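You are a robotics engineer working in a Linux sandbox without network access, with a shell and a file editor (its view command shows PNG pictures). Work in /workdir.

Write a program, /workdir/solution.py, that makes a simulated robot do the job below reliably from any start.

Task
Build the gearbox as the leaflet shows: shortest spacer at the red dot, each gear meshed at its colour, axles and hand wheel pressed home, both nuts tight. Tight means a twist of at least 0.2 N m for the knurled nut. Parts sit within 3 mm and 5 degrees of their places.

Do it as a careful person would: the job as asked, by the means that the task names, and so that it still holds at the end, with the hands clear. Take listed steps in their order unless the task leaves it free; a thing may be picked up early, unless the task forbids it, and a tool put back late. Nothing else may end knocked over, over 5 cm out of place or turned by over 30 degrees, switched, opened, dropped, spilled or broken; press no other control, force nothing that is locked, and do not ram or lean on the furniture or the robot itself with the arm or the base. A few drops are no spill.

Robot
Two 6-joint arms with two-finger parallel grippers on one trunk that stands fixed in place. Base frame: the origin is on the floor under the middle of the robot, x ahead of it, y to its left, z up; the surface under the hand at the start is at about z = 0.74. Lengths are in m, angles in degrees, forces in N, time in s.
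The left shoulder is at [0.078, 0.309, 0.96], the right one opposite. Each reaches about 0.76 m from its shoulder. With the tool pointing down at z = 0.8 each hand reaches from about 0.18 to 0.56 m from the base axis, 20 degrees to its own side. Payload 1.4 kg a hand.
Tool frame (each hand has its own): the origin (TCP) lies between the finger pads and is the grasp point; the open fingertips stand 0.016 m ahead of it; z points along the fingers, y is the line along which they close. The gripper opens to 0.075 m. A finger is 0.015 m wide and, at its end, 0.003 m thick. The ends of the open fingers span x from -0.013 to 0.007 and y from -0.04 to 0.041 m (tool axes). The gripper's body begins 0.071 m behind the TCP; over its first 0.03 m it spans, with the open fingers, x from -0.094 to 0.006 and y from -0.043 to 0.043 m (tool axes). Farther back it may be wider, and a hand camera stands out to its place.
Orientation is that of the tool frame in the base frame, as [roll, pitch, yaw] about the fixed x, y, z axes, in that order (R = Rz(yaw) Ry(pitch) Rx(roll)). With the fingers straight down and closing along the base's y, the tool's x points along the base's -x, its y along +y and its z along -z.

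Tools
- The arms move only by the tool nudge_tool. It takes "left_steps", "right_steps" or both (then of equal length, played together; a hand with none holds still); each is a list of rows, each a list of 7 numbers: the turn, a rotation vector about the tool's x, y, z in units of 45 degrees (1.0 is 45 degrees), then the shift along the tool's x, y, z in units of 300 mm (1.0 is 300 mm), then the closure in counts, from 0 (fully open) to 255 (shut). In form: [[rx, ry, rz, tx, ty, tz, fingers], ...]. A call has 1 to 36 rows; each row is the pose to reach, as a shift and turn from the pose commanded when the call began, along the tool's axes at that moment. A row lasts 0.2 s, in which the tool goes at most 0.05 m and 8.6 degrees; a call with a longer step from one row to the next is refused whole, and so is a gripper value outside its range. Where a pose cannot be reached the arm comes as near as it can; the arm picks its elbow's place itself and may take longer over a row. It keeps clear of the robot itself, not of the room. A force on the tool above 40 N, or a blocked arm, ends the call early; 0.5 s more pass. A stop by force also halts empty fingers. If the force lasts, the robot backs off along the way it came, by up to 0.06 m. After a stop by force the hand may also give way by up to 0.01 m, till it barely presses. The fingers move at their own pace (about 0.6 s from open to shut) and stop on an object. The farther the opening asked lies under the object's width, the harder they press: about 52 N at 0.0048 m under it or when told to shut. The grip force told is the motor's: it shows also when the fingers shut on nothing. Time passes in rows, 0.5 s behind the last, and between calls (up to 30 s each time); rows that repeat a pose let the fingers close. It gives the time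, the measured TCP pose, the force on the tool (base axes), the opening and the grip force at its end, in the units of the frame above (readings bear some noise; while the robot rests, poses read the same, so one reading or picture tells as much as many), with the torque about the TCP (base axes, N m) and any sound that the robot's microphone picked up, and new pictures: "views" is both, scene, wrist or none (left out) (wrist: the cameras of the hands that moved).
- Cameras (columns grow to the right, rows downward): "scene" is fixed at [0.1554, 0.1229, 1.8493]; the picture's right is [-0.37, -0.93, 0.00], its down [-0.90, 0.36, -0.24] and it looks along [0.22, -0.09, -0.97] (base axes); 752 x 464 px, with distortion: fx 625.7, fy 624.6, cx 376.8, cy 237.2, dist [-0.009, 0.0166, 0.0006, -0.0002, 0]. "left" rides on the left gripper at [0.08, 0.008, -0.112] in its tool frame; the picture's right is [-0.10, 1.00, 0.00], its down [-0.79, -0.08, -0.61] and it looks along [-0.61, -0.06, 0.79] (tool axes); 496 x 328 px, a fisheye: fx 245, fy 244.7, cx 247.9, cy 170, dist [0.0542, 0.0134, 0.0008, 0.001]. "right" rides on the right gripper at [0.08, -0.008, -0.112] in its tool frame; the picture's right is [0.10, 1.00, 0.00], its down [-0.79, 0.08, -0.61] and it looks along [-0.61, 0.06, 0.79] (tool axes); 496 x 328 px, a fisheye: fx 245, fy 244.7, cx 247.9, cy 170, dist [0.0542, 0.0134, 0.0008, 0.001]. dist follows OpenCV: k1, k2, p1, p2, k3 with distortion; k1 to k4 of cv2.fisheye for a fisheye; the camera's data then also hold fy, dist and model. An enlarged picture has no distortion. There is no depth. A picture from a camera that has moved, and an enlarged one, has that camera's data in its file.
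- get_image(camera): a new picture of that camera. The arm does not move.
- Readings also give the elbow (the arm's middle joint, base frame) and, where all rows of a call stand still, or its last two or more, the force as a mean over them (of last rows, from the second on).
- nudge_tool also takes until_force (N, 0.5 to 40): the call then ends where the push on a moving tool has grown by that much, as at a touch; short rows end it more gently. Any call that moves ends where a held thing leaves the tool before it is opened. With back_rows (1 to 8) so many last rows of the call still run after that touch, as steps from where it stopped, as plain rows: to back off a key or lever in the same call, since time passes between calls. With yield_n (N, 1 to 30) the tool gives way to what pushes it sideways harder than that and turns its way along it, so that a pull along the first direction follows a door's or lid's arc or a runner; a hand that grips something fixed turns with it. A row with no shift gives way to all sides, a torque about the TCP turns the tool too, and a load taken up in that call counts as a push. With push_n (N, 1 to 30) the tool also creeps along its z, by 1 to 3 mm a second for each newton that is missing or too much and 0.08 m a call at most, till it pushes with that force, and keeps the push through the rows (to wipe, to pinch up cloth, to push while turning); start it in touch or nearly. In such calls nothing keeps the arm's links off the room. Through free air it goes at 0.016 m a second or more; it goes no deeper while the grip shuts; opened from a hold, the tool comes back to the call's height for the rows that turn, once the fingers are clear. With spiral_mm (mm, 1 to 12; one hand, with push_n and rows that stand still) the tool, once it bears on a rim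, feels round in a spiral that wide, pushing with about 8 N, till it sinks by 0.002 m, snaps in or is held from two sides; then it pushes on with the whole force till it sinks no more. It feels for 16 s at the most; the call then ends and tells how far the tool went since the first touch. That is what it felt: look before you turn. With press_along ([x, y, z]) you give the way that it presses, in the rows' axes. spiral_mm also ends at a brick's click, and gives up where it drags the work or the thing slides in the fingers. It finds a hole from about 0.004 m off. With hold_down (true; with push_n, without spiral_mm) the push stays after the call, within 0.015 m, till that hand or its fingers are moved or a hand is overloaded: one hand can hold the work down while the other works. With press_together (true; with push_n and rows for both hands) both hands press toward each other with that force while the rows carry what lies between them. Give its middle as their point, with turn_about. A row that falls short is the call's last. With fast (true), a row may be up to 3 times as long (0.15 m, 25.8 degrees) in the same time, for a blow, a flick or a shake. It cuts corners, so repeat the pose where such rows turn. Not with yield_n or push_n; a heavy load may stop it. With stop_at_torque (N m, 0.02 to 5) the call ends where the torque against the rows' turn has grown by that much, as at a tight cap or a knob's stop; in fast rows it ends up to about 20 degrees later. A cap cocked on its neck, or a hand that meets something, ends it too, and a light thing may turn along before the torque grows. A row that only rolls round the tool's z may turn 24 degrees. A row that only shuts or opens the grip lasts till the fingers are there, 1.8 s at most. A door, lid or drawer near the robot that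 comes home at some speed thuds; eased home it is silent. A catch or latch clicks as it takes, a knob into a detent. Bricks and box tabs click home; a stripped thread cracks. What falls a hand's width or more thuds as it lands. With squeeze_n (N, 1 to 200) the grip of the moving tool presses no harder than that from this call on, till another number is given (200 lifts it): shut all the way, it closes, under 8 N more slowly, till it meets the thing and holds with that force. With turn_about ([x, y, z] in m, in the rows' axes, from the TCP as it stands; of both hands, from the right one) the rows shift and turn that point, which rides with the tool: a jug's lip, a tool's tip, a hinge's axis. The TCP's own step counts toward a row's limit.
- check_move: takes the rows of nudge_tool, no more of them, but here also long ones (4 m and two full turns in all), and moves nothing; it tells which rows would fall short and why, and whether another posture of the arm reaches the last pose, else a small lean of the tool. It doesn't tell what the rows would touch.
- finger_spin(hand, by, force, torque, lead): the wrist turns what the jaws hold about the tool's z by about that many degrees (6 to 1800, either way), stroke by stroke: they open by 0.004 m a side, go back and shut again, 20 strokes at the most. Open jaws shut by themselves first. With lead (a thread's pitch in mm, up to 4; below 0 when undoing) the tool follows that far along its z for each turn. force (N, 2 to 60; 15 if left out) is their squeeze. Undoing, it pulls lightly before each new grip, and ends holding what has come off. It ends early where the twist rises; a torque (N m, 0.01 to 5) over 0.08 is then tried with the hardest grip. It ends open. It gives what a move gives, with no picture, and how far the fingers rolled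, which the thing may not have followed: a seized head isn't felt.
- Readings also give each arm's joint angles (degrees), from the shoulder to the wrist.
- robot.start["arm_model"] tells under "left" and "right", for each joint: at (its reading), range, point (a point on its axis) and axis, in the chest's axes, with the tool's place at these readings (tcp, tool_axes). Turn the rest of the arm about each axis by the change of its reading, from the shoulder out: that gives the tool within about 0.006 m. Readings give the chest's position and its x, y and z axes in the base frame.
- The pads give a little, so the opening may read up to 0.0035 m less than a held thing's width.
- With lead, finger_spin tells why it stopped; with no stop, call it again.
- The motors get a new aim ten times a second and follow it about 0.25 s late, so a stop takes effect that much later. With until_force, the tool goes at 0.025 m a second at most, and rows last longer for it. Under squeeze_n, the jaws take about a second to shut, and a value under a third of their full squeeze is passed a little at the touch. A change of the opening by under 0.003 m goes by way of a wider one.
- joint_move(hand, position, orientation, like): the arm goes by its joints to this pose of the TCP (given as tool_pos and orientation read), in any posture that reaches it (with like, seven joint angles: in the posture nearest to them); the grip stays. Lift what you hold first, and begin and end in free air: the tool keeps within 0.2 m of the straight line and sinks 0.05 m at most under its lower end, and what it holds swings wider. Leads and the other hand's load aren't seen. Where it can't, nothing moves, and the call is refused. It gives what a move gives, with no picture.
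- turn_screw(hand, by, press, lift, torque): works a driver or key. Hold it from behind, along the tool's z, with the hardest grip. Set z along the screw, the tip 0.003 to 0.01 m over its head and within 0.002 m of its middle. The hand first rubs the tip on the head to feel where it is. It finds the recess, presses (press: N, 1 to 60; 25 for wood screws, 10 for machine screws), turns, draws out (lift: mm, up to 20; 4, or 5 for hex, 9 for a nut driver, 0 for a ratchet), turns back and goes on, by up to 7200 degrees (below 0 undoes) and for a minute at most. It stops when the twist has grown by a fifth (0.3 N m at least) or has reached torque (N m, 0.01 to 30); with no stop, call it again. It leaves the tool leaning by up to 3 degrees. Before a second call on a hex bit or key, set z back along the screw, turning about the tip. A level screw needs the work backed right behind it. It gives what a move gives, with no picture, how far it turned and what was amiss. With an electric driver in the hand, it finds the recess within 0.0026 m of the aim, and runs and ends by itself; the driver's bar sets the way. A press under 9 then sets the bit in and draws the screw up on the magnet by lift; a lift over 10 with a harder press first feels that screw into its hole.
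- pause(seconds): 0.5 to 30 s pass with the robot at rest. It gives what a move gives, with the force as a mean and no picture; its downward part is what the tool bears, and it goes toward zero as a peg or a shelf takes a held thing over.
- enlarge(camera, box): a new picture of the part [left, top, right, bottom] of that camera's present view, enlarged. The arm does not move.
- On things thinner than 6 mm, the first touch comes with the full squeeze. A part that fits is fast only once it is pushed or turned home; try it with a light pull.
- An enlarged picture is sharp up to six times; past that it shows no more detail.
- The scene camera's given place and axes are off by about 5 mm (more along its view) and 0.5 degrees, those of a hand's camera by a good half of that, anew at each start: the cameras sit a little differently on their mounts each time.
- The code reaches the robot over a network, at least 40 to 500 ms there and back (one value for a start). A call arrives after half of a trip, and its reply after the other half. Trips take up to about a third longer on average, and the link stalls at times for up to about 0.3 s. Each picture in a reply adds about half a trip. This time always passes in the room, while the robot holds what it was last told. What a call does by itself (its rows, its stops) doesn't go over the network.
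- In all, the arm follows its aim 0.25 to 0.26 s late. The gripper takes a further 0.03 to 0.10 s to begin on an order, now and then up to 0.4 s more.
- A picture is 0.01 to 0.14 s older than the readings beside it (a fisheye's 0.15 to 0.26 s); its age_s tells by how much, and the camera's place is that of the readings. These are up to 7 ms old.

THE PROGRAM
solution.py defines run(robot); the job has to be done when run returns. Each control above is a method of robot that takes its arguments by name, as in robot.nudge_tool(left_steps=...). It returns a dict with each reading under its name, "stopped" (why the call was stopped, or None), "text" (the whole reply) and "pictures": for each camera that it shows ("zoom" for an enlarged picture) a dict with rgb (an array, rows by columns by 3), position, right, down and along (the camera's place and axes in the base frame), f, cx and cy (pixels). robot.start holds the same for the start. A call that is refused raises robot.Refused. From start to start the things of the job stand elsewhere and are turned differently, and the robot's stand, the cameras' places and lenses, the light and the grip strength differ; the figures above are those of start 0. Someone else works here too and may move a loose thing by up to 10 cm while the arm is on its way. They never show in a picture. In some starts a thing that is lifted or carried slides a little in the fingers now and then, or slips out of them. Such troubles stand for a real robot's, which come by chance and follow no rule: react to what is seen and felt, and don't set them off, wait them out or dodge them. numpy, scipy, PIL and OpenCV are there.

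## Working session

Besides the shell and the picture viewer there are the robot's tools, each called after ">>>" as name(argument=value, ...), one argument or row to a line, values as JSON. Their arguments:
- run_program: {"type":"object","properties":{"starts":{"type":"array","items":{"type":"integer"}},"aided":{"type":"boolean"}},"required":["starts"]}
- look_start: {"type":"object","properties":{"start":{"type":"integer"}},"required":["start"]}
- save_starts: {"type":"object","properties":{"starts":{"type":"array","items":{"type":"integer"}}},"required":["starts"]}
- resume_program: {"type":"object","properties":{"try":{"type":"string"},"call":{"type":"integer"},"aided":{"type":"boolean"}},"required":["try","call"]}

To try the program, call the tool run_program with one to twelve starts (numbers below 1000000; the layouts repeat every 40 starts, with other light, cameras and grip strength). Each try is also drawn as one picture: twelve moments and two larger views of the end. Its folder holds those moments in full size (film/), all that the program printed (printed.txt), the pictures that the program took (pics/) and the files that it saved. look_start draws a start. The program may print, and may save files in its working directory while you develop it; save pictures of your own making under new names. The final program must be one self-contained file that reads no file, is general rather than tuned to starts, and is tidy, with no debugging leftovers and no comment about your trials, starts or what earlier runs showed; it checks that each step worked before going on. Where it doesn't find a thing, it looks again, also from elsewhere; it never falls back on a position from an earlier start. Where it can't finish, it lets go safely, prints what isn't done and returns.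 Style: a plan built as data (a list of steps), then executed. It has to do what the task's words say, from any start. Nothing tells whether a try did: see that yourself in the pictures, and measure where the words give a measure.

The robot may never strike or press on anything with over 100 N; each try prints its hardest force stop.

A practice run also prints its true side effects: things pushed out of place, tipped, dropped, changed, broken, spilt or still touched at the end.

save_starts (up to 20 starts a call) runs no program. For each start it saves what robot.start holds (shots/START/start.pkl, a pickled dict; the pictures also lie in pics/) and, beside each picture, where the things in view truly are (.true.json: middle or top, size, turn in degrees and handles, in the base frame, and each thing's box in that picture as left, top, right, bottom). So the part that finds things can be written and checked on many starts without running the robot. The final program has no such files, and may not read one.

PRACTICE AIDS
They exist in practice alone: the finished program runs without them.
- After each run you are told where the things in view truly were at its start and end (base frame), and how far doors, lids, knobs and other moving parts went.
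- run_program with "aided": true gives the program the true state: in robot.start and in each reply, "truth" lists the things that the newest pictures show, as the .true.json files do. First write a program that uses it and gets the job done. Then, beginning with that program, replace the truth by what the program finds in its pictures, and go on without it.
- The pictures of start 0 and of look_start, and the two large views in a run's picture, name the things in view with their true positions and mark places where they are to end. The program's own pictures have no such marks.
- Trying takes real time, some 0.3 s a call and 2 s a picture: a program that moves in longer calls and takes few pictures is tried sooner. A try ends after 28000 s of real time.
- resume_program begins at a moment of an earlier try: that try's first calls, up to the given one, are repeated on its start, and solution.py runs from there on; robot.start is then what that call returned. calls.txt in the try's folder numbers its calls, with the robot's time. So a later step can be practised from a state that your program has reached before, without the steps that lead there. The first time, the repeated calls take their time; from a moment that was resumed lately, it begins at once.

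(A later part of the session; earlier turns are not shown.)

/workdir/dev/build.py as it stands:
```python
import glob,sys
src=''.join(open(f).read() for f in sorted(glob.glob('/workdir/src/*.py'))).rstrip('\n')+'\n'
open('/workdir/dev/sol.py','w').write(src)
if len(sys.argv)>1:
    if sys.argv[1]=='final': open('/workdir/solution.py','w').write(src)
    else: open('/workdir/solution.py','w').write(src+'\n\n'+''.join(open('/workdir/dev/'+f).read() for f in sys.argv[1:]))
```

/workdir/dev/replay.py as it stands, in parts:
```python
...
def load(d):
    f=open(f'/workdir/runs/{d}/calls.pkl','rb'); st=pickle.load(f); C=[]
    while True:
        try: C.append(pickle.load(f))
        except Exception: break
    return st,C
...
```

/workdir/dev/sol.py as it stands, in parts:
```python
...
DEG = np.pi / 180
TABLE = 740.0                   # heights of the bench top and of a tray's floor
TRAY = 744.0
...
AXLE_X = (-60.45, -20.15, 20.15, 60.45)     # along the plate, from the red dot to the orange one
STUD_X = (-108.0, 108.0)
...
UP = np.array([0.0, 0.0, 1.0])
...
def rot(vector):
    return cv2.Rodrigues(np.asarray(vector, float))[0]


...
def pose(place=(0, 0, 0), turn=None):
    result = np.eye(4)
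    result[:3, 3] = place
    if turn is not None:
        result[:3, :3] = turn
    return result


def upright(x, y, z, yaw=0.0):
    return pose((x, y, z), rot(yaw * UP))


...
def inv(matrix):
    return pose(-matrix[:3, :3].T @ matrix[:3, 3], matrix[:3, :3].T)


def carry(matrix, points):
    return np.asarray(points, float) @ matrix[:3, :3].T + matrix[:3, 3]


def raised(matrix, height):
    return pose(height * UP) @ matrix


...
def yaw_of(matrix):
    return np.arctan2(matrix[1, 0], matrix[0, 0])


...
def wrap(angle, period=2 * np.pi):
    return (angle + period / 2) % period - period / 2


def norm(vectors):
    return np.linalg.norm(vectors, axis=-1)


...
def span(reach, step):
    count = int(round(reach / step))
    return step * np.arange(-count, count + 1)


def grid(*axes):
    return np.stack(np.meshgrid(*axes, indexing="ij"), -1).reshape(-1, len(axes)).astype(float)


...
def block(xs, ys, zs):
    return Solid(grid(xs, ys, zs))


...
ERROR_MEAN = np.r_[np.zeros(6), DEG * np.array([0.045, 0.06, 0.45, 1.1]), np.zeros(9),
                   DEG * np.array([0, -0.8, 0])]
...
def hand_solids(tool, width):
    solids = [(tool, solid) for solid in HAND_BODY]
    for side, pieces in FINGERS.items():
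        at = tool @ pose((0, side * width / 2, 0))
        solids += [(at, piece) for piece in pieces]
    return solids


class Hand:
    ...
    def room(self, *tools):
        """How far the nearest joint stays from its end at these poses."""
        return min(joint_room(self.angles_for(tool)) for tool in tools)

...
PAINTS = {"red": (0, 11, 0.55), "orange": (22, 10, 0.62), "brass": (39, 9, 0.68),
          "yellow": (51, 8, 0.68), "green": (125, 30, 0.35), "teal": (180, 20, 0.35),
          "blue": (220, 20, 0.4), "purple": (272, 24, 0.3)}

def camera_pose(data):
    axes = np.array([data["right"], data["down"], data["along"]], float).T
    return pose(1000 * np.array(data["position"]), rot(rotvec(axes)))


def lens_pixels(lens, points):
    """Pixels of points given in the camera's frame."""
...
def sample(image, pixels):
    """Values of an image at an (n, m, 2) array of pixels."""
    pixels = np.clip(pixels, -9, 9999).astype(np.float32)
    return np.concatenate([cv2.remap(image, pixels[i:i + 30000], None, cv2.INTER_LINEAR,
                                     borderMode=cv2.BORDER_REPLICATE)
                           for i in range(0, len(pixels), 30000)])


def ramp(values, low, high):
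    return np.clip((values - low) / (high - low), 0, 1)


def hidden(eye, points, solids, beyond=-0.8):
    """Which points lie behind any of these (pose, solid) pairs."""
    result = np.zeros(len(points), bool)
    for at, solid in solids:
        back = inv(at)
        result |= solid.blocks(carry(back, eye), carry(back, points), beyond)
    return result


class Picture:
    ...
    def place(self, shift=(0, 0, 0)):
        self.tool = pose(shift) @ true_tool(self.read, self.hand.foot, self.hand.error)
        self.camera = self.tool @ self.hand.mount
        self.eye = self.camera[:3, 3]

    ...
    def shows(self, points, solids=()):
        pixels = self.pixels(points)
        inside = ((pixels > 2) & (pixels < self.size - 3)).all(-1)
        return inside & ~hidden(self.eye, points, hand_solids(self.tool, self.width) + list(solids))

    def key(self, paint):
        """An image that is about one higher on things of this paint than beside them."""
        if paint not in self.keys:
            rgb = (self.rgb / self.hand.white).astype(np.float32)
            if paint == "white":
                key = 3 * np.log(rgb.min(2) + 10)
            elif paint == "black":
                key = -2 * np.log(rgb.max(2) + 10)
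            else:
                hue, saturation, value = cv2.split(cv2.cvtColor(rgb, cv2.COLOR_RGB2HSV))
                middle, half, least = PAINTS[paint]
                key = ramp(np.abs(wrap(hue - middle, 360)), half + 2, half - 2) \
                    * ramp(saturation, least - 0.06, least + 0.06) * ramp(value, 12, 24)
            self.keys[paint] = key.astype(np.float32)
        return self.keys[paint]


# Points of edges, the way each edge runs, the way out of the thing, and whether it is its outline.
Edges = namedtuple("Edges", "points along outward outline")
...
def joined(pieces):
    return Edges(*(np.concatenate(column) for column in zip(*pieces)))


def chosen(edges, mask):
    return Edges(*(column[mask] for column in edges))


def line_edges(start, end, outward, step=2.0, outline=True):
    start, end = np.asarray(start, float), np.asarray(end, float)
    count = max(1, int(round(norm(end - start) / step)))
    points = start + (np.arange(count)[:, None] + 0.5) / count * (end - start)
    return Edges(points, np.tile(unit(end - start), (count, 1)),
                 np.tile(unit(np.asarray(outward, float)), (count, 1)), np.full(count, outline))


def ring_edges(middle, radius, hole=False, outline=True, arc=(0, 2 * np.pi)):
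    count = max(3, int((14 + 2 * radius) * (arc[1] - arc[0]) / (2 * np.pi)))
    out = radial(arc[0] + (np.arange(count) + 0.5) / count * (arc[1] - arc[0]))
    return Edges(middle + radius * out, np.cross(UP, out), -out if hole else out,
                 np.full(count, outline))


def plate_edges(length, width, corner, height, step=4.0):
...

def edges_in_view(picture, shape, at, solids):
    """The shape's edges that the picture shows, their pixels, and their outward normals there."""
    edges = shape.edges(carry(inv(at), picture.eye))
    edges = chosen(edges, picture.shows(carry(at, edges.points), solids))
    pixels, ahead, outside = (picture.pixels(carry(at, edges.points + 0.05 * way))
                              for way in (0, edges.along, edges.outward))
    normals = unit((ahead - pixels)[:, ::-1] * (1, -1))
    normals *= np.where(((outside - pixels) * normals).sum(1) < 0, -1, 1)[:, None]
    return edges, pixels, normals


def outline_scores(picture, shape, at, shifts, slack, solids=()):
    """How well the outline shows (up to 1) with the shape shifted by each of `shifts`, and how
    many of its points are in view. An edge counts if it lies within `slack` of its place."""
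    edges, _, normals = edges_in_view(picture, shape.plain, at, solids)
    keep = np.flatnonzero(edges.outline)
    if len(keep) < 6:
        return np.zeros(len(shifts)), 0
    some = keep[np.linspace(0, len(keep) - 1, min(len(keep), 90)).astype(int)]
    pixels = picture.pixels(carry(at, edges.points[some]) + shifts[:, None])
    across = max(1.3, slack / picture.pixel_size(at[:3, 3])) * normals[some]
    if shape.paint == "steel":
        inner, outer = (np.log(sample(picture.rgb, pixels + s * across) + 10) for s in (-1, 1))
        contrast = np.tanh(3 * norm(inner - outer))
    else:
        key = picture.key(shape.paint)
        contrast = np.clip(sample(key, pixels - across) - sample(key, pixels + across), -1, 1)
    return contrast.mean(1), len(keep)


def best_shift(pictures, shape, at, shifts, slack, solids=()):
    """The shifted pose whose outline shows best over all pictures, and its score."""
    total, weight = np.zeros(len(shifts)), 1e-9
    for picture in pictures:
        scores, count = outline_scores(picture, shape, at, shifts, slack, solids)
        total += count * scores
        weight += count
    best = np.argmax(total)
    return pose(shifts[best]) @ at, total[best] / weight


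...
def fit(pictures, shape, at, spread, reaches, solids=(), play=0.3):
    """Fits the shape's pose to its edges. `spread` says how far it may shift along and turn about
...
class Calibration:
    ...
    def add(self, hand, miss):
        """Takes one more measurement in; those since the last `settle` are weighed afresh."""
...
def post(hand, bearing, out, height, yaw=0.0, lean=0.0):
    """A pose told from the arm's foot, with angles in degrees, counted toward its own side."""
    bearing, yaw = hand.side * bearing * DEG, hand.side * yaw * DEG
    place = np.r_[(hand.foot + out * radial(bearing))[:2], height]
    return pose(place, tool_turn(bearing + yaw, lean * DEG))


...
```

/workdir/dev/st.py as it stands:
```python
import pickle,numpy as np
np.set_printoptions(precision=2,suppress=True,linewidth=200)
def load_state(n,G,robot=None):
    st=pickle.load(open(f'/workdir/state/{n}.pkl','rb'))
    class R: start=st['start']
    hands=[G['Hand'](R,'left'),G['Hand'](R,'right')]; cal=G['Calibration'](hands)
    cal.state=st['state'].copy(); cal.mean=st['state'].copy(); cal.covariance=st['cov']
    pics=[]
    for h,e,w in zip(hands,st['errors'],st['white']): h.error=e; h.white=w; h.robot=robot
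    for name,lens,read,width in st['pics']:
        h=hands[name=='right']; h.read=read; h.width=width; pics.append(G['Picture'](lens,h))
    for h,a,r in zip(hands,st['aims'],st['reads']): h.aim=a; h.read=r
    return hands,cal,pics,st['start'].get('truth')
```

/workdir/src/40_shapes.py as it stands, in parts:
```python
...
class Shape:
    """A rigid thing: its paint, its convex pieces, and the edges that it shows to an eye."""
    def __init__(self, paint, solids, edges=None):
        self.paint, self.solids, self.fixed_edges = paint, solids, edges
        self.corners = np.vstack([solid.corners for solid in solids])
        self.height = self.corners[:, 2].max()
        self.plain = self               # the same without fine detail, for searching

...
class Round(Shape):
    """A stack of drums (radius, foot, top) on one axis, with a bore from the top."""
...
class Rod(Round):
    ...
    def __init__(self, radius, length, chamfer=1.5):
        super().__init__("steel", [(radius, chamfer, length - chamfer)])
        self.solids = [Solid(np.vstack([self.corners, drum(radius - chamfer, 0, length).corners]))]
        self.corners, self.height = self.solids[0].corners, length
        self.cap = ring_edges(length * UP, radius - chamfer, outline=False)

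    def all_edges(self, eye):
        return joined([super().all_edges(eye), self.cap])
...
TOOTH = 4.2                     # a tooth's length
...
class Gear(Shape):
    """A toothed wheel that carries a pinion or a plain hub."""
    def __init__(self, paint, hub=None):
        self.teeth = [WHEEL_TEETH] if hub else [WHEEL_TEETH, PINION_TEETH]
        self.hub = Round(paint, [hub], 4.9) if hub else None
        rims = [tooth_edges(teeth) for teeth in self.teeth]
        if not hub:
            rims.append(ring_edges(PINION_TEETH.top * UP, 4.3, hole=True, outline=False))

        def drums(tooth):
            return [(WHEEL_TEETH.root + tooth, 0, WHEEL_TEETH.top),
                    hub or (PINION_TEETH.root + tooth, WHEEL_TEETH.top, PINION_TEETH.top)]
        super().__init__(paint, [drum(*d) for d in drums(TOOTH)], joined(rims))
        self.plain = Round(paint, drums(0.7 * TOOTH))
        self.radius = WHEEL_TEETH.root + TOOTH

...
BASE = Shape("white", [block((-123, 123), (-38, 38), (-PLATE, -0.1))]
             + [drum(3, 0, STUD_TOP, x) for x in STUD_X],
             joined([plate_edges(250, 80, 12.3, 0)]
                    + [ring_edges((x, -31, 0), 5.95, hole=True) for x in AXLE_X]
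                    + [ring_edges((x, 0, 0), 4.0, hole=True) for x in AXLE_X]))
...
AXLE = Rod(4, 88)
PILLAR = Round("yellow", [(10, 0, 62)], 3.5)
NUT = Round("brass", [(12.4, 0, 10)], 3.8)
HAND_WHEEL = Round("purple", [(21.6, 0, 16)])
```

View /tmp/a.png

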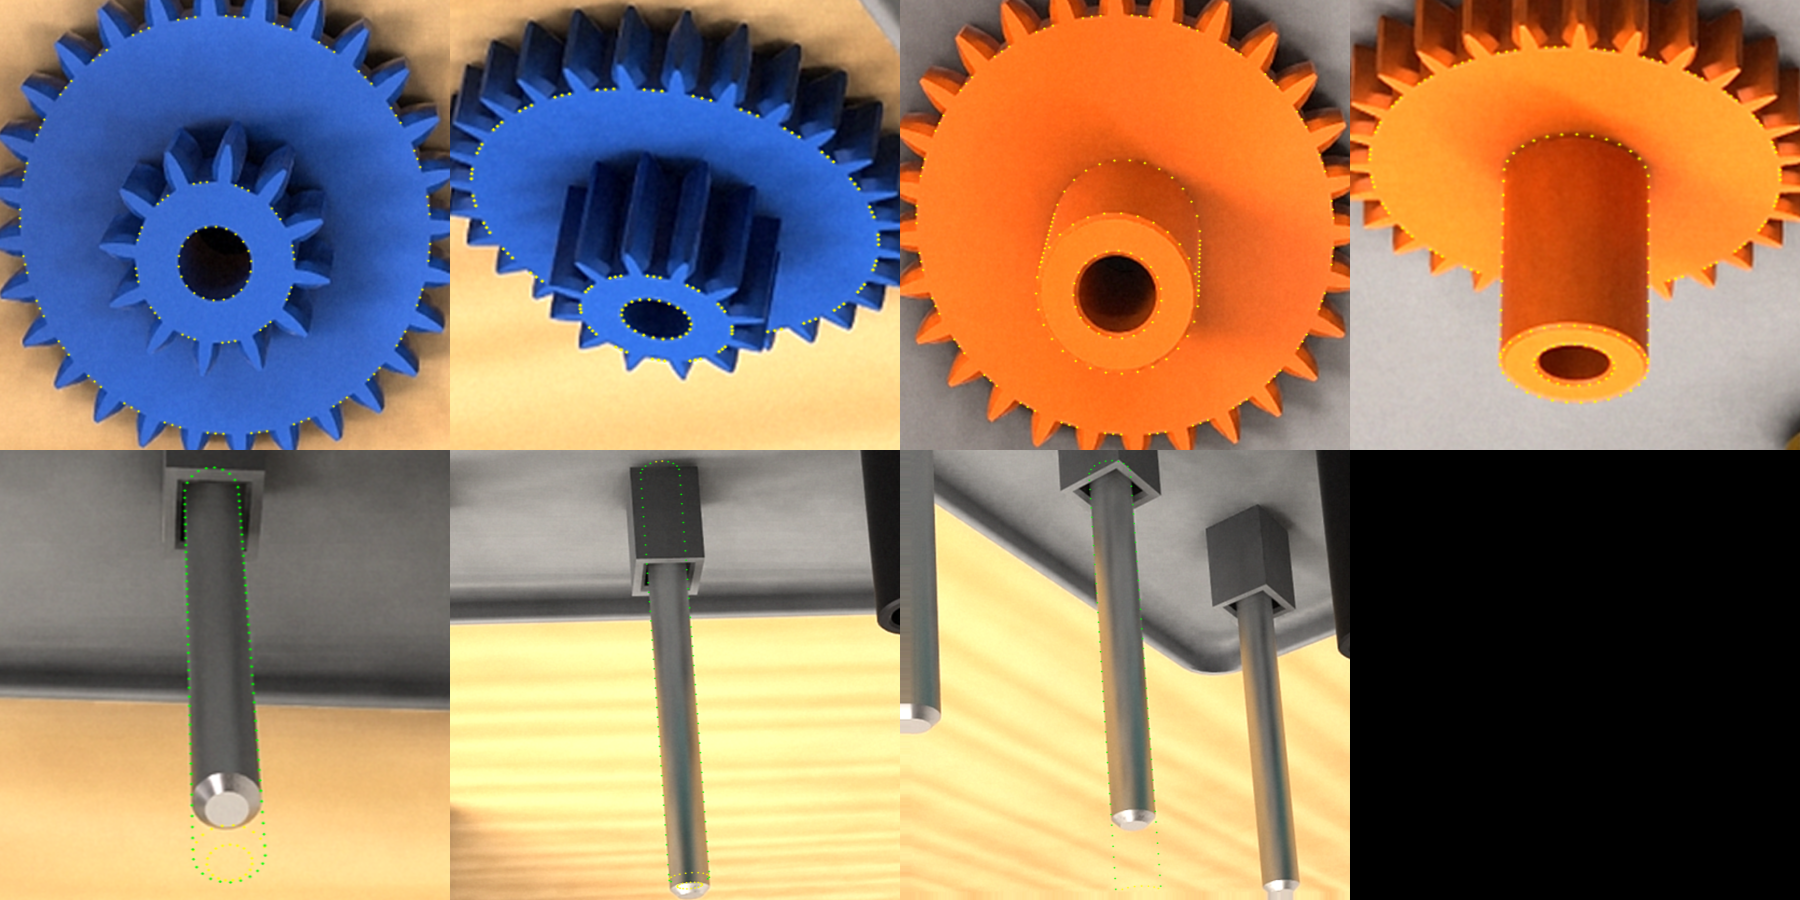

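```bash
cd /workdir; python3 - <<'E'
s=open('src/40_shapes.py').read()
s=s.replace("        self.plain = self               # the same without fine detail, for searching","        self.cues = [self]              # the outlines by which it is sought")
s=s.replace("        self.plain = Round(paint, drums(0.7 * TOOTH))","        self.cues = [Round(paint, drums(0.7 * TOOTH))]")
s=s.replace("""        self.cap = ring_edges(length * UP, radius - chamfer, outline=False)
""","""        self.cap = ring_edges(length * UP, radius - chamfer, outline=False)
        self.cues = [self, Shape("white", self.solids, ring_edges(length * UP, radius - 0.8))]
""")
open('src/40_shapes.py','w').write(s)
s=open('src/30_vision.py').read()
s=s.replace("edges_in_view(picture, shape.plain, at, solids)","edges_in_view(picture, shape, at, solids)")
s=s.replace('''    total, weight = np.zeros(len(shifts)), 1e-9
    for picture in pictures:
        scores, count = outline_scores(picture, shape, at, shifts, slack, solids)
        total += count * scores
        weight += count
    best = np.argmax(total)
    return pose(shifts[best]) @ at, total[best] / weight
''','''    total = []
    for cue in shape.cues:
        scores, counts = zip(*(outline_scores(p, cue, at, shifts, slack, solids) for p in pictures))
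        if sum(counts):
            total.append(np.average(scores, 0, counts))
    if not total:
        return at, 0.0
    total = np.mean(total, 0)
    return pose(shifts[total.argmax()]) @ at, total.max()
''')
a=s.index('    def key(self, paint):'); b=s.index('# Points of edges')
s=s[:a]+'''    def key(self, paint):
        if paint not in self.keys:
            self.keys[paint] = paint_key(self.rgb / self.hand.white, paint)
        return self.keys[paint]

    def open_view(self):
        """A mask of the pixels that its own hand does not hide."""
        mask = np.ones(self.rgb.shape[:2], np.uint8)
        for at, solid in hand_solids(self.tool, self.width):
            corners = carry(at, solid.corners)
            between = (corners[:, None] + corners).reshape(-1, 3) / 2
            cv2.fillConvexPoly(mask, cv2.convexHull(self.pixels(between).astype(np.int32)), 0)
        return cv2.erode(mask, np.ones((7, 7)), borderValue=0)


'''+s[b:]
s=s.replace('''def hidden(eye,''','''def paint_key(rgb, paint):
    """An image that is about one higher on things of this paint than beside them."""
    rgb = rgb.astype(np.float32)
    if paint == "white":
        return 3 * np.log(rgb.min(2) + 10)
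    if paint == "black":
        return -2 * np.log(rgb.max(2) + 10)
    hue, saturation, value = cv2.split(cv2.cvtColor(rgb, cv2.COLOR_RGB2HSV))
    if paint == "grey":
        return ramp(saturation, 0.3, 0.2)
    middle, half, least = PAINTS[paint]
    return ramp(np.abs(wrap(hue - middle, 360)), half + 2, half - 2) \\
        * ramp(saturation, least - 0.06, least + 0.06) * ramp(value, 12, 24)


def hidden(eye,''')
open('src/30_vision.py','w').write(s)
open('src/65_search.py','w').write('''# ---------------------------------------------------------------- finding things

MAP_STEP = 2.5
MAP_X, MAP_Y = np.arange(150, 850, MAP_STEP), np.arange(-650, 720, MAP_STEP)


def bench_map(pictures, height, xs=MAP_X, ys=MAP_Y, count=7):
    """The bench from above: at each place the middle colour of the nearest views."""
    places = grid(xs, ys, (height,)).reshape(len(xs), len(ys), 3)
    colours, distances = [], []
    for picture in pictures:
        pixels = picture.pixels(places)
        colours.append(sample(picture.rgb, pixels) / picture.hand.white.astype(np.float32))
        distances.append(np.where(sample(picture.open_view(), pixels), norm(places - picture.eye),
                                  np.inf))
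    nearest = np.argsort(distances, 0)[:count]
    seen = np.isfinite(np.take_along_axis(np.array(distances), nearest, 0))[..., None]
    colours = np.sort(np.where(seen, np.take_along_axis(np.array(colours), nearest[..., None], 0),
                               255), 0)
    return np.take_along_axis(colours, np.maximum(seen.sum(0) - 1, 0)[None] // 2, 0)[0]


''')
E
python3 dev/build.py
cat > /tmp/v.py <<'E'
import sys,pickle; sys.path.insert(0,'/workdir/dev')
from sol import *
import viz
from st import load_state
ims=[]
for n in (1,3,6):
    hands,cal,pics,truth=load_state(n,globals())
    m=bench_map(pics,746); k=(paint_key(m,'grey')>.5).astype(np.uint8)
    for side in (1,-1):
        best=None
        T=Shape('grey',[block((-120,120),(-120,120),(0,4))],plate_edges(256,256,10,6,8))
        pp=[p for p in pics if p.hand.side==side][-7:]
        at,s=max((best_shift(pp,T,upright(430,side*300,740,y*DEG),grid(span(200,8),span(200,8),(0,)),8) for y in span(12,2)),key=lambda f:f[1])
        f=fit(pp,T,at,[9,9,0,0,0,.1],(8,5,3,3)); print(n,side,round(s,2),f.pose[:3,3],yaw_of(f.pose)/DEG,f.support)
        if side==1: print(np.array([carry(inv(f.pose),1000*np.array(t['centre'])) for t in truth if 'axle' in t['name'] or 'bridge' in t['name']])[:,:2].ravel())
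        for p in pics: p.camera=inv(f.pose)@p.camera; p.tool=inv(f.pose)@p.tool; p.eye=p.camera[:3,3]
        im=np.clip(1.3*bench_map(pics,5,span(140,.5),span(140,.5),3),0,255).astype(np.uint8); im[::40,::40]=255; im[1::40,::40]=255; ims.append(im)
        for p in pics: p.place()
viz.grid(ims[::2]+ims[1::2],3,'/tmp/a.png')
E
time python3 /tmp/v.py
```

```text
1 1 0.65 [342.21 332.94 740.  ] 1.4665394539058574 0.562
[-48.47  -9.7  107.6   69.33 107.2   14.32 106.79 -40.68 106.38 -95.69]
1 -1 0.82 [ 358.73 -227.09  740.  ] 0.6886493367946938 0.4908485856905158
3 1 0.87 [502.51 365.12 740.  ] 3.8426914119092683 0.3692509855453351
[-67.76  -1.58  87.86  77.17  87.17  22.09  87.48 -33.05  86.78 -88.13]
3 -1 0.92 [ 485.59 -251.22  740.  ] 3.3550125232816956 0.39397741530740277
6 1 0.83 [512.87 438.38 740.  ] -2.6440586168920244 0.3579920739762219
[-77.05   2.07  78.41  82.33  77.95  27.25  78.49 -27.78  77.98 -81.87]
6 -1 0.78 [ 526.42 -145.9   740.  ] 2.52712676023674 0.3920529801324503
real	0m18.392s
user	0m17.720s
sys	0m2.002s
```

View /tmp/a.png

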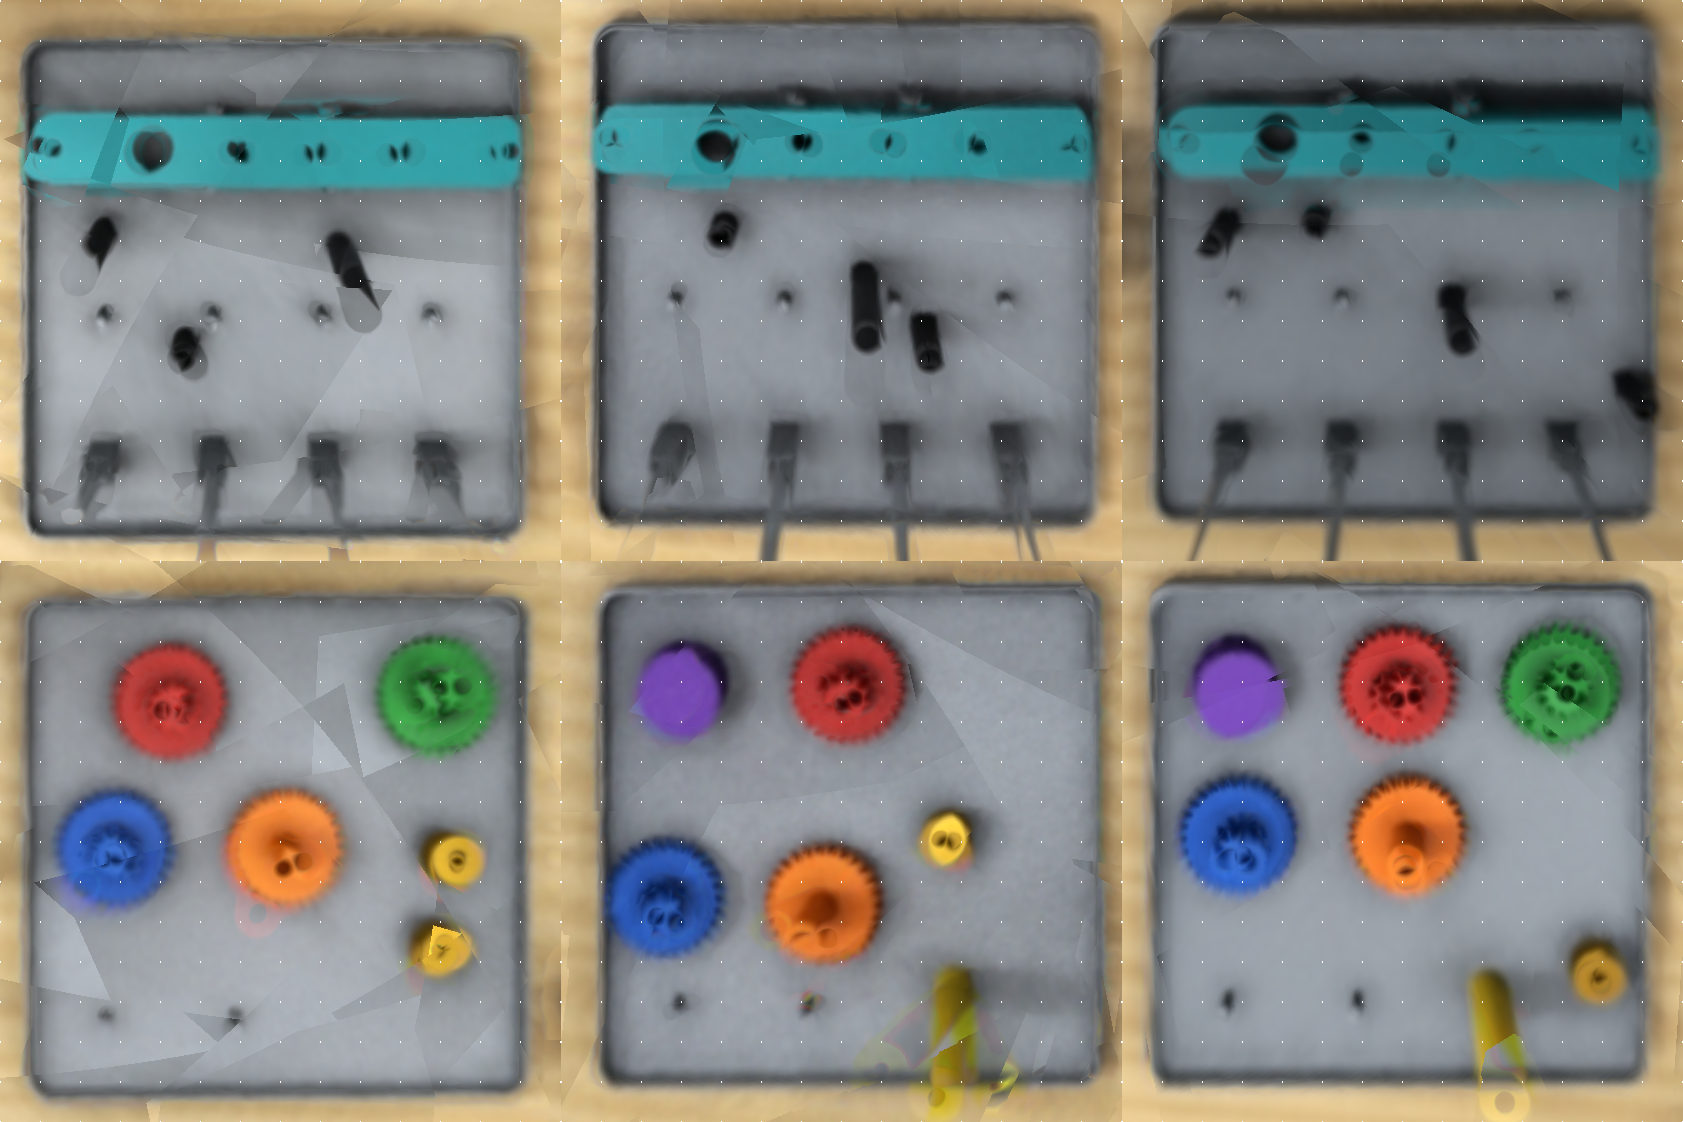

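```bash
cd /workdir; cat > /tmp/v.py <<'E'
import sys,pickle; sys.path.insert(0,'/workdir/dev')
from sol import *
import viz
from st import load_state
from scipy.optimize import least_squares
st=pickle.load(open('shots/0/start.pkl','rb')); d=st['pictures']['scene']; C=camera_pose(d)
def pts(v): return carry(upright(v[0],v[1],744,v[2]),[(0,v[3],0),(0,-v[3],0),(v[4],v[3],v[5])])
r=least_squares(lambda v:(lens_pixels(d,carry(inv(C),pts(v)))-[(204,159),(420,105),(138,8)]).ravel(),[640,50,0,210,170,240]); print(r.x,r.cost)
hands,cal,pics,truth=load_state(0,globals()); h=hands[0]; h.error=ERROR_MEAN
for z in (750,780,820,860,900,940,980):
    print(z,[max([r for r in range(200,800,5) if h.room(post(h,0,r,z,0,l))>3*DEG],default=0) for l in (0,10,20,30,40,50,60)],[min([r for r in range(100,800,5) if h.room(post(h,0,r,z,0,l))>3*DEG],default=0) for l in (0,20,40,60)])
# photo-consistency of the card
v=r.x; ims=[]
for lean in (25,30,35,40):
    at=upright(v[0],v[1],744,v[2])@pose(turn=rot((0,-(90-lean)*DEG,0)))
    for p in pics: p.camera=inv(at)@p.camera; p.tool=inv(at)@p.tool; p.eye=p.camera[:3,3]
    ims.append(bench_map(pics,0,np.arange(320,-20,-1.),span(230,1)[::-1],9).clip(0,255).astype(np.uint8))
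    for p in pics: p.place()
viz.grid(ims,4,'/tmp/a.png')
E
time python3 /tmp/v.py
```

```text
[643.78  57.76  -0.12 210.91 148.21 264.73] 3.859233766086025e-24
750 [485, 530, 570, 615, 650, 685, 715] [100, 155, 240, 335]
780 [485, 525, 570, 610, 650, 685, 715] [100, 140, 235, 300]
820 [480, 520, 560, 605, 645, 685, 715] [100, 100, 205, 305]
860 [465, 510, 555, 595, 640, 680, 715] [100, 100, 170, 285]
900 [445, 495, 540, 585, 630, 670, 710] [100, 100, 170, 235]
940 [415, 475, 525, 570, 615, 660, 700] [100, 100, 170, 240]
980 [365, 445, 500, 550, 595, 645, 685] [100, 100, 155, 235]
real	0m3.797s
user	0m3.777s
sys	0m0.344s
```

View /tmp/a.png

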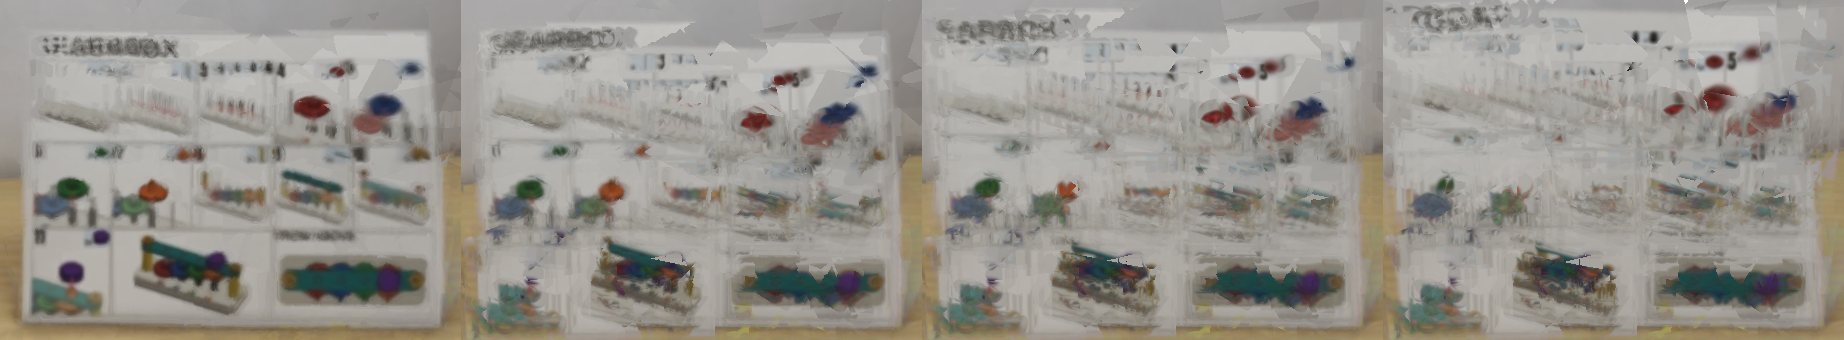

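```bash
cd /workdir; python3 - <<'E'
s=open('src/40_shapes.py').read()
s=s.replace('''HAND_WHEEL = Round("purple", [(21.6, 0, 16)])
''','''HAND_WHEEL = Round("purple", [(21.6, 0, 16)])
BRIDGE = Shape("teal", [block((-117, 117), (-16.8, 16.8), (0, 5.9))],
               joined([plate_edges(236, 34, 5, 6)]
                      + [ring_edges((x, 0, 6), radius, hole=True, outline=False) for x, radius
                         in zip(STUD_X + AXLE_X, (3.8, 3.8, 4.8, 4.8, 4.8, 10))]))
SOCKETS = grid((90,), (-82.5, -27.5, 27.5, 82.5), (TRAY - TABLE,))
TRAY_RIM = Shape("grey", [block((-125, 125), (-125, 125), (0, TRAY - TABLE))]
                 + [block(*sides[::order], (0, 9)) for order in (-1, 1) for sides in
                    (((-125, -120), (-125, 125)), ((120, 125), (-125, 125)))],
                 plate_edges(250, 250, 10, 6, 8))
AXLE_RACK = [block((x - 7, x + 7), (y - 7, y + 7), (0, 26)) for x, y, _ in SOCKETS] \\
    + [block((12, 18), (y - 3, y + 3), (0, 12)) for _, y, _ in SOCKETS] \\
    + [block(xs, (y - 5, y + 5), (0, top)) for y in (-30, 30)
       for xs, top in (((-88, -42), 15.5), ((-88, -83), 21), ((-47, -42), 21))]
GEAR_RACK = [block((82, 88), (y - 3, y + 3), (0, 18)) for y in (-85, -20)]
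LEAFLET = Shape("grey", [block((0.4 * z, 180), (-212, 212), (0, z + 20)) for z in range(0, 280, 20)],
                joined([line_edges((0, -210, 2), (0, 210, 2), (-1, 0, 0), 8)]
                       + [line_edges((0, y, 2), (40, y, 102), (0, y, 0), 5) for y in (-212, 212)]))
''')
open('src/40_shapes.py','w').write(s)
open('src/45_parts.py','w').write('''# ---------------------------------------------------------------- the parts and the plan

# A kind of part: how many there are, its width in the fingers, and how far above its foot the
# fingertips end when they hold it.
Kind = namedtuple("Kind", "shape count width tips")
KINDS = {
    "axle": Kind(AXLE, 4, 8, 60),
    "12 mm spacer": Kind(Round("black", [(7, 0, 12)], 4.9), 1, 14, 3),
    "24 mm spacer": Kind(Round("black", [(7, 0, 24)], 4.9), 1, 14, 11),
    "36 mm spacer": Kind(Round("black", [(7, 0, 36)], 4.9), 1, 14, 20),
    "48 mm spacer": Kind(Round("black", [(7, 0, 48)], 4.9), 1, 14, 30),
    "red gear": Kind(Gear("red"), 1, 26.3, 10),
    "blue gear": Kind(Gear("blue"), 1, 26.3, 10),
    "green gear": Kind(Gear("green"), 1, 26.3, 10),
    "orange gear": Kind(Gear("orange", hub=(9, 8, 34)), 1, 18, 16),
    "pillar": Kind(PILLAR, 2, 20, 38),
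    "bridge": Kind(BRIDGE, 1, 34, -3),
    "nut": Kind(NUT, 2, 24, 2.5),
    "hand wheel": Kind(HAND_WHEEL, 1, 43, 3),
}


class Part:
    def __init__(self, name, at):
        self.name, self.kind, self.shape = name, KINDS[name], KINDS[name].shape
        self.pose = at                  # where it was last seen
        self.seat = None                # once it is mounted, its pose on the base plate


''')
s=open('src/65_search.py').read()
s+='''def map_blobs(colours, shape, count):
    """Places of the map that look most like a thing of this shape's paint and size."""
    key = paint_key(colours, shape.paint)
    size = np.ptp(shape.corners[:, 1]) / MAP_STEP
    level = cv2.GaussianBlur(key, (0, 0), size / 4) - cv2.GaussianBlur(key, (0, 0), size)
    peaks = np.argwhere(level == cv2.dilate(level, np.ones((int(size), int(size)))))
    peaks = peaks[np.argsort(-level[tuple(peaks.T)])[:count]]
    return np.c_[MAP_X[peaks[:, 0]], MAP_Y[peaks[:, 1]]]


def map_match(colours, shape, yaws, count):
    """The poses on the bench at which the shape's outline shows best in the map."""
    key, edges = paint_key(colours, shape.paint), shape.fixed_edges
    edges, scores = chosen(edges, edges.outline & (edges.points[:, 2] < 50)), []
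    for yaw in yaws:
        kernel = np.zeros((201, 201), np.float32)
        for side in (-1, 1):
            points = (edges.points + 7 * side * edges.outward) @ rot(yaw * UP).T
            np.add.at(kernel, tuple(np.round(points[:, :2].T / MAP_STEP).astype(int) + 100), -side)
        scores.append(cv2.filter2D(cv2.GaussianBlur(key, (0, 0), 2), -1, kernel) / len(points))
    scores, found = np.array(scores), []
    for _ in range(count):
        turn, i, j = np.unravel_index(scores.argmax(), scores.shape)
        found.append((upright(MAP_X[i], MAP_Y[j], TABLE, yaws[turn]), scores.max()))
        scores[:, max(0, i - 90):i + 90, max(0, j - 90):j + 90] = -1
    return found


def nearest_views(pictures, points, solids=(), count=6):
    showing = [p for p in pictures if p.shows(points, solids).mean() > 0.7]
    return sorted(showing, key=lambda p: norm(p.eye - points.mean(0)))[:count]


class Bench:
    """Where everything stands."""

    def __init__(self, base):
        self.base = base
        self.trays, self.fixtures, self.parts = [], [], []

    def solids(self, *without):
        solids = self.fixtures + [(self.base, solid) for solid in BASE.solids]
        for part in self.parts:
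            if part not in without:
                at = part.pose if part.seat is None else self.base @ part.seat
                solids += [(at, solid) for solid in part.shape.solids]
        return solids

    def standing(self, place, yaw=0.0):
        """The pose of a thing that stands at this place, on a tray or on the bench top."""
        on_tray = any(np.abs(carry(inv(tray), (*place[:2], TABLE))).max() < 122 for tray in self.trays)
        return upright(*place[:2], TRAY if on_tray else TABLE, yaw)

    def sighting(self, pictures, shape, at, reach):
        """The pose near this one at which the pictures show the shape best, and its score."""
        solids = self.solids()
        views = nearest_views(pictures, carry(at, shape.corners[::5] * (1, 1, 0) + shape.height * UP),
                              solids)
        if not views:
            return at, 0.0
        at, _ = best_shift(views, shape, at, grid(span(reach, 3), span(reach, 3), (0,)), 3.5, solids)
        return best_shift(views, shape, at, grid(span(3, 1), span(3, 1), (0,)), 2.5, solids)

    def take_stock(self, pictures):
        colours = bench_map(pictures, TRAY + 3)
        self.bare = paint_key(colours, "wood") > 0.5
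        self.trays = [at for at, _ in map_match(colours, TRAY_RIM, span(20, 1) * DEG, 2)]
        (leaflet, score), = map_match(colours, LEAFLET, span(30, 2) * DEG, 1)
        self.fixtures = [(leaflet, solid) for solid in LEAFLET.solids]
        self.trays.sort(key=lambda at: -at[1, 3])
        for tray, rack in zip(self.trays, (AXLE_RACK, GEAR_RACK)):
            self.fixtures += [(tray, solid) for solid in TRAY_RIM.solids + rack]
        self.scores = [score]
        for paint in dict.fromkeys(kind.shape.paint for kind in list(KINDS.values())[::-1]):
            names = [name for name, kind in KINDS.items() if kind.shape.paint == paint
                     for _ in range(kind.count)]
            shape = KINDS[names[0]].shape
            if shape is AXLE:
                guesses = [pose(place) for place in carry(self.trays[0], SOCKETS)]
            elif shape is BRIDGE:
                guesses = [raised(at, 16) for at, _ in map_match(
                    bench_map(pictures, TABLE + 22), shape, span(90, 2) * DEG, 1)]
            else:
                guesses = [self.standing(place) for place in map_blobs(colours, shape, 3 * len(names) + 2)]
            found = {name: [self.sighting(pictures, KINDS[name].shape, at, 15) for at in guesses]
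                     for name in set(names)}
            ranked = sorted(((score, name, at) for name in found for at, score in found[name]),
                            key=lambda entry: -entry[0])
            for score, name, at in ranked:
                if name in names and all(norm(at[:2, 3] - part.pose[:2, 3]) > 15 for part in self.parts):
                    names.remove(name)
                    self.parts.append(Part(name, at))
                    self.scores.append(score)
            self.scores.append(-max([score for score, name, at in ranked if all(norm(at[:2, 3] - part.pose[:2, 3]) > 15 for part in self.parts)], default=0))


'''
open('src/65_search.py','w').write(s)
s=open('src/30_vision.py').read()
s=s.replace('''"purple": (272, 24, 0.3)}''','''"purple": (272, 24, 0.3), "wood": (38, 12, 0.28)}''')
open('src/30_vision.py','w').write(s)
E
python3 dev/build.py
cat > dev/t_stock.py <<'E'
import sys,pickle,time; sys.path.insert(0,'/workdir/dev')
from sol import *
import viz
from st import load_state
NM={'12 mm spacer':'shortest spacer','24 mm spacer':'short spacer','36 mm spacer':'long spacer','48 mm spacer':'longest spacer','axle':'steel axle','pillar':'gearbox pillar','bridge':'gearbox bridge'}
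ims=[]
for n in map(int,sys.argv[2:]):
    hands,cal,pics,truth=load_state(n,globals()); t=time.time()
    b=Bench(cal.base); b.take_stock(pics); err=[]
    for p in b.parts:
        c=[1000*np.array(t['centre'][:2]) for t in truth if t['name']==NM.get(p.name,p.name.replace('gear','gearbox gear'))]
        if c: err.append((p.pose[:2,3],min(c,key=lambda q:norm(q-p.pose[:2,3])),p.name))
    A=np.array([e[0] for e in err]); B=np.array([e[1] for e in err]); a=(A-A.mean(0))@(1,1j); c=(B-B.mean(0))@(1,1j); r=(c*a.conj()).sum(); e=np.abs(a*r/abs(r)-c)
    print(n,round(time.time()-t),'err',e.mean().round(1),e.max().round(1),err[e.argmax()][2],' '.join(f'{100*s:.0f}' for s in b.scores),flush=True)
    m=cv2.resize(bench_map(pics,747).clip(0,255).astype(np.uint8),None,fx=2,fy=2)
    for at,s in b.solids():
        q=(carry(at,s.corners)[:,:2]-(MAP_X[0],MAP_Y[0]))/MAP_STEP*2+.5
        cv2.polylines(m,[cv2.convexHull(np.round(q[:,::-1]).astype(np.int32))],True,(255,255,255),1)
    ims.append(m[::-1,::-1])
    pickle.dump((b.trays,[(at,s.corners) for at,s in b.fixtures],[(p.name,p.pose) for p in b.parts],b.bare),open(f'/workdir/state/b{n}.pkl','wb'))
viz.grid(ims,2,sys.argv[1],size=800)
E
export OMP_NUM_THREADS=1 OPENBLAS_NUM_THREADS=1; python3 dev/t_stock.py /tmp/a.png 0 1 2 3 4 & python3 dev/t_stock.py /tmp/b.png 5 6 7 9 10; wait
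```

```text
5 13 err 7.2 50.9 pillar 77 73 -0 77 44 -42 54 0 45 5 -0 55 -10 70 -5 75 -4 56 -8 100 98 97 97 -86 61 59 56 56 0
0 13 err 1.5 3.8 pillar 77 53 -0 56 52 -46 63 0 44 39 -0 54 -4 78 -3 51 -5 48 -7 95 92 90 89 -72 64 61 59 59 0
6 13 err 52.8 224.2 24 mm spacer 75 94 -0 78 43 -40 43 0 45 4 -0 59 -7 80 -4 88 -0 59 -8 99 98 98 54 -96 57 52 50 0
1 13 err 2.7 11.1 bridge 78 41 -0 54 52 -43 57 0 47 42 -0 52 -4 79 -6 90 -15 47 -7 100 100 100 96 -81 71 64 62 60 0
7 13 err 1.5 3.0 axle 77 93 -0 75 70 -45 63 0 75 54 -4 65 -8 79 -3 59 -0 63 -6 100 100 100 92 -93 68 67 58 53 0
2 12 err 61.4 199.2 pillar 78 90 -0 44 42 -42 62 0 25 5 -0 66 -5 80 -2 52 -3 57 -7 97 94 93 50 -89 66 63 55 0
9 13 err 1.9 4.5 axle 77 70 -0 70 64 -44 62 0 61 55 -0 61 -8 66 -0 85 -0 62 -7 100 99 99 98 -83 66 58 58 58 0
3 13 err 1.9 3.4 axle 82 93 -0 84 54 -43 60 0 71 53 -0 62 -8 59 -0 91 -0 56 -6 98 98 95 91 -85 68 67 66 66 0
10 14 err 1.5 3.6 axle 76 58 -0 66 58 -41 60 0 59 47 -0 67 -4 76 -0 57 -0 56 -8 98 98 97 96 -82 72 66 65 63 0
4 13 err 20.1 146.1 pillar 74 80 -0 36 34 -33 59 0 40 6 -0 48 -3 68 -0 85 -0 53 -6 98 98 97 97 -72 69 66 58 55 0
```

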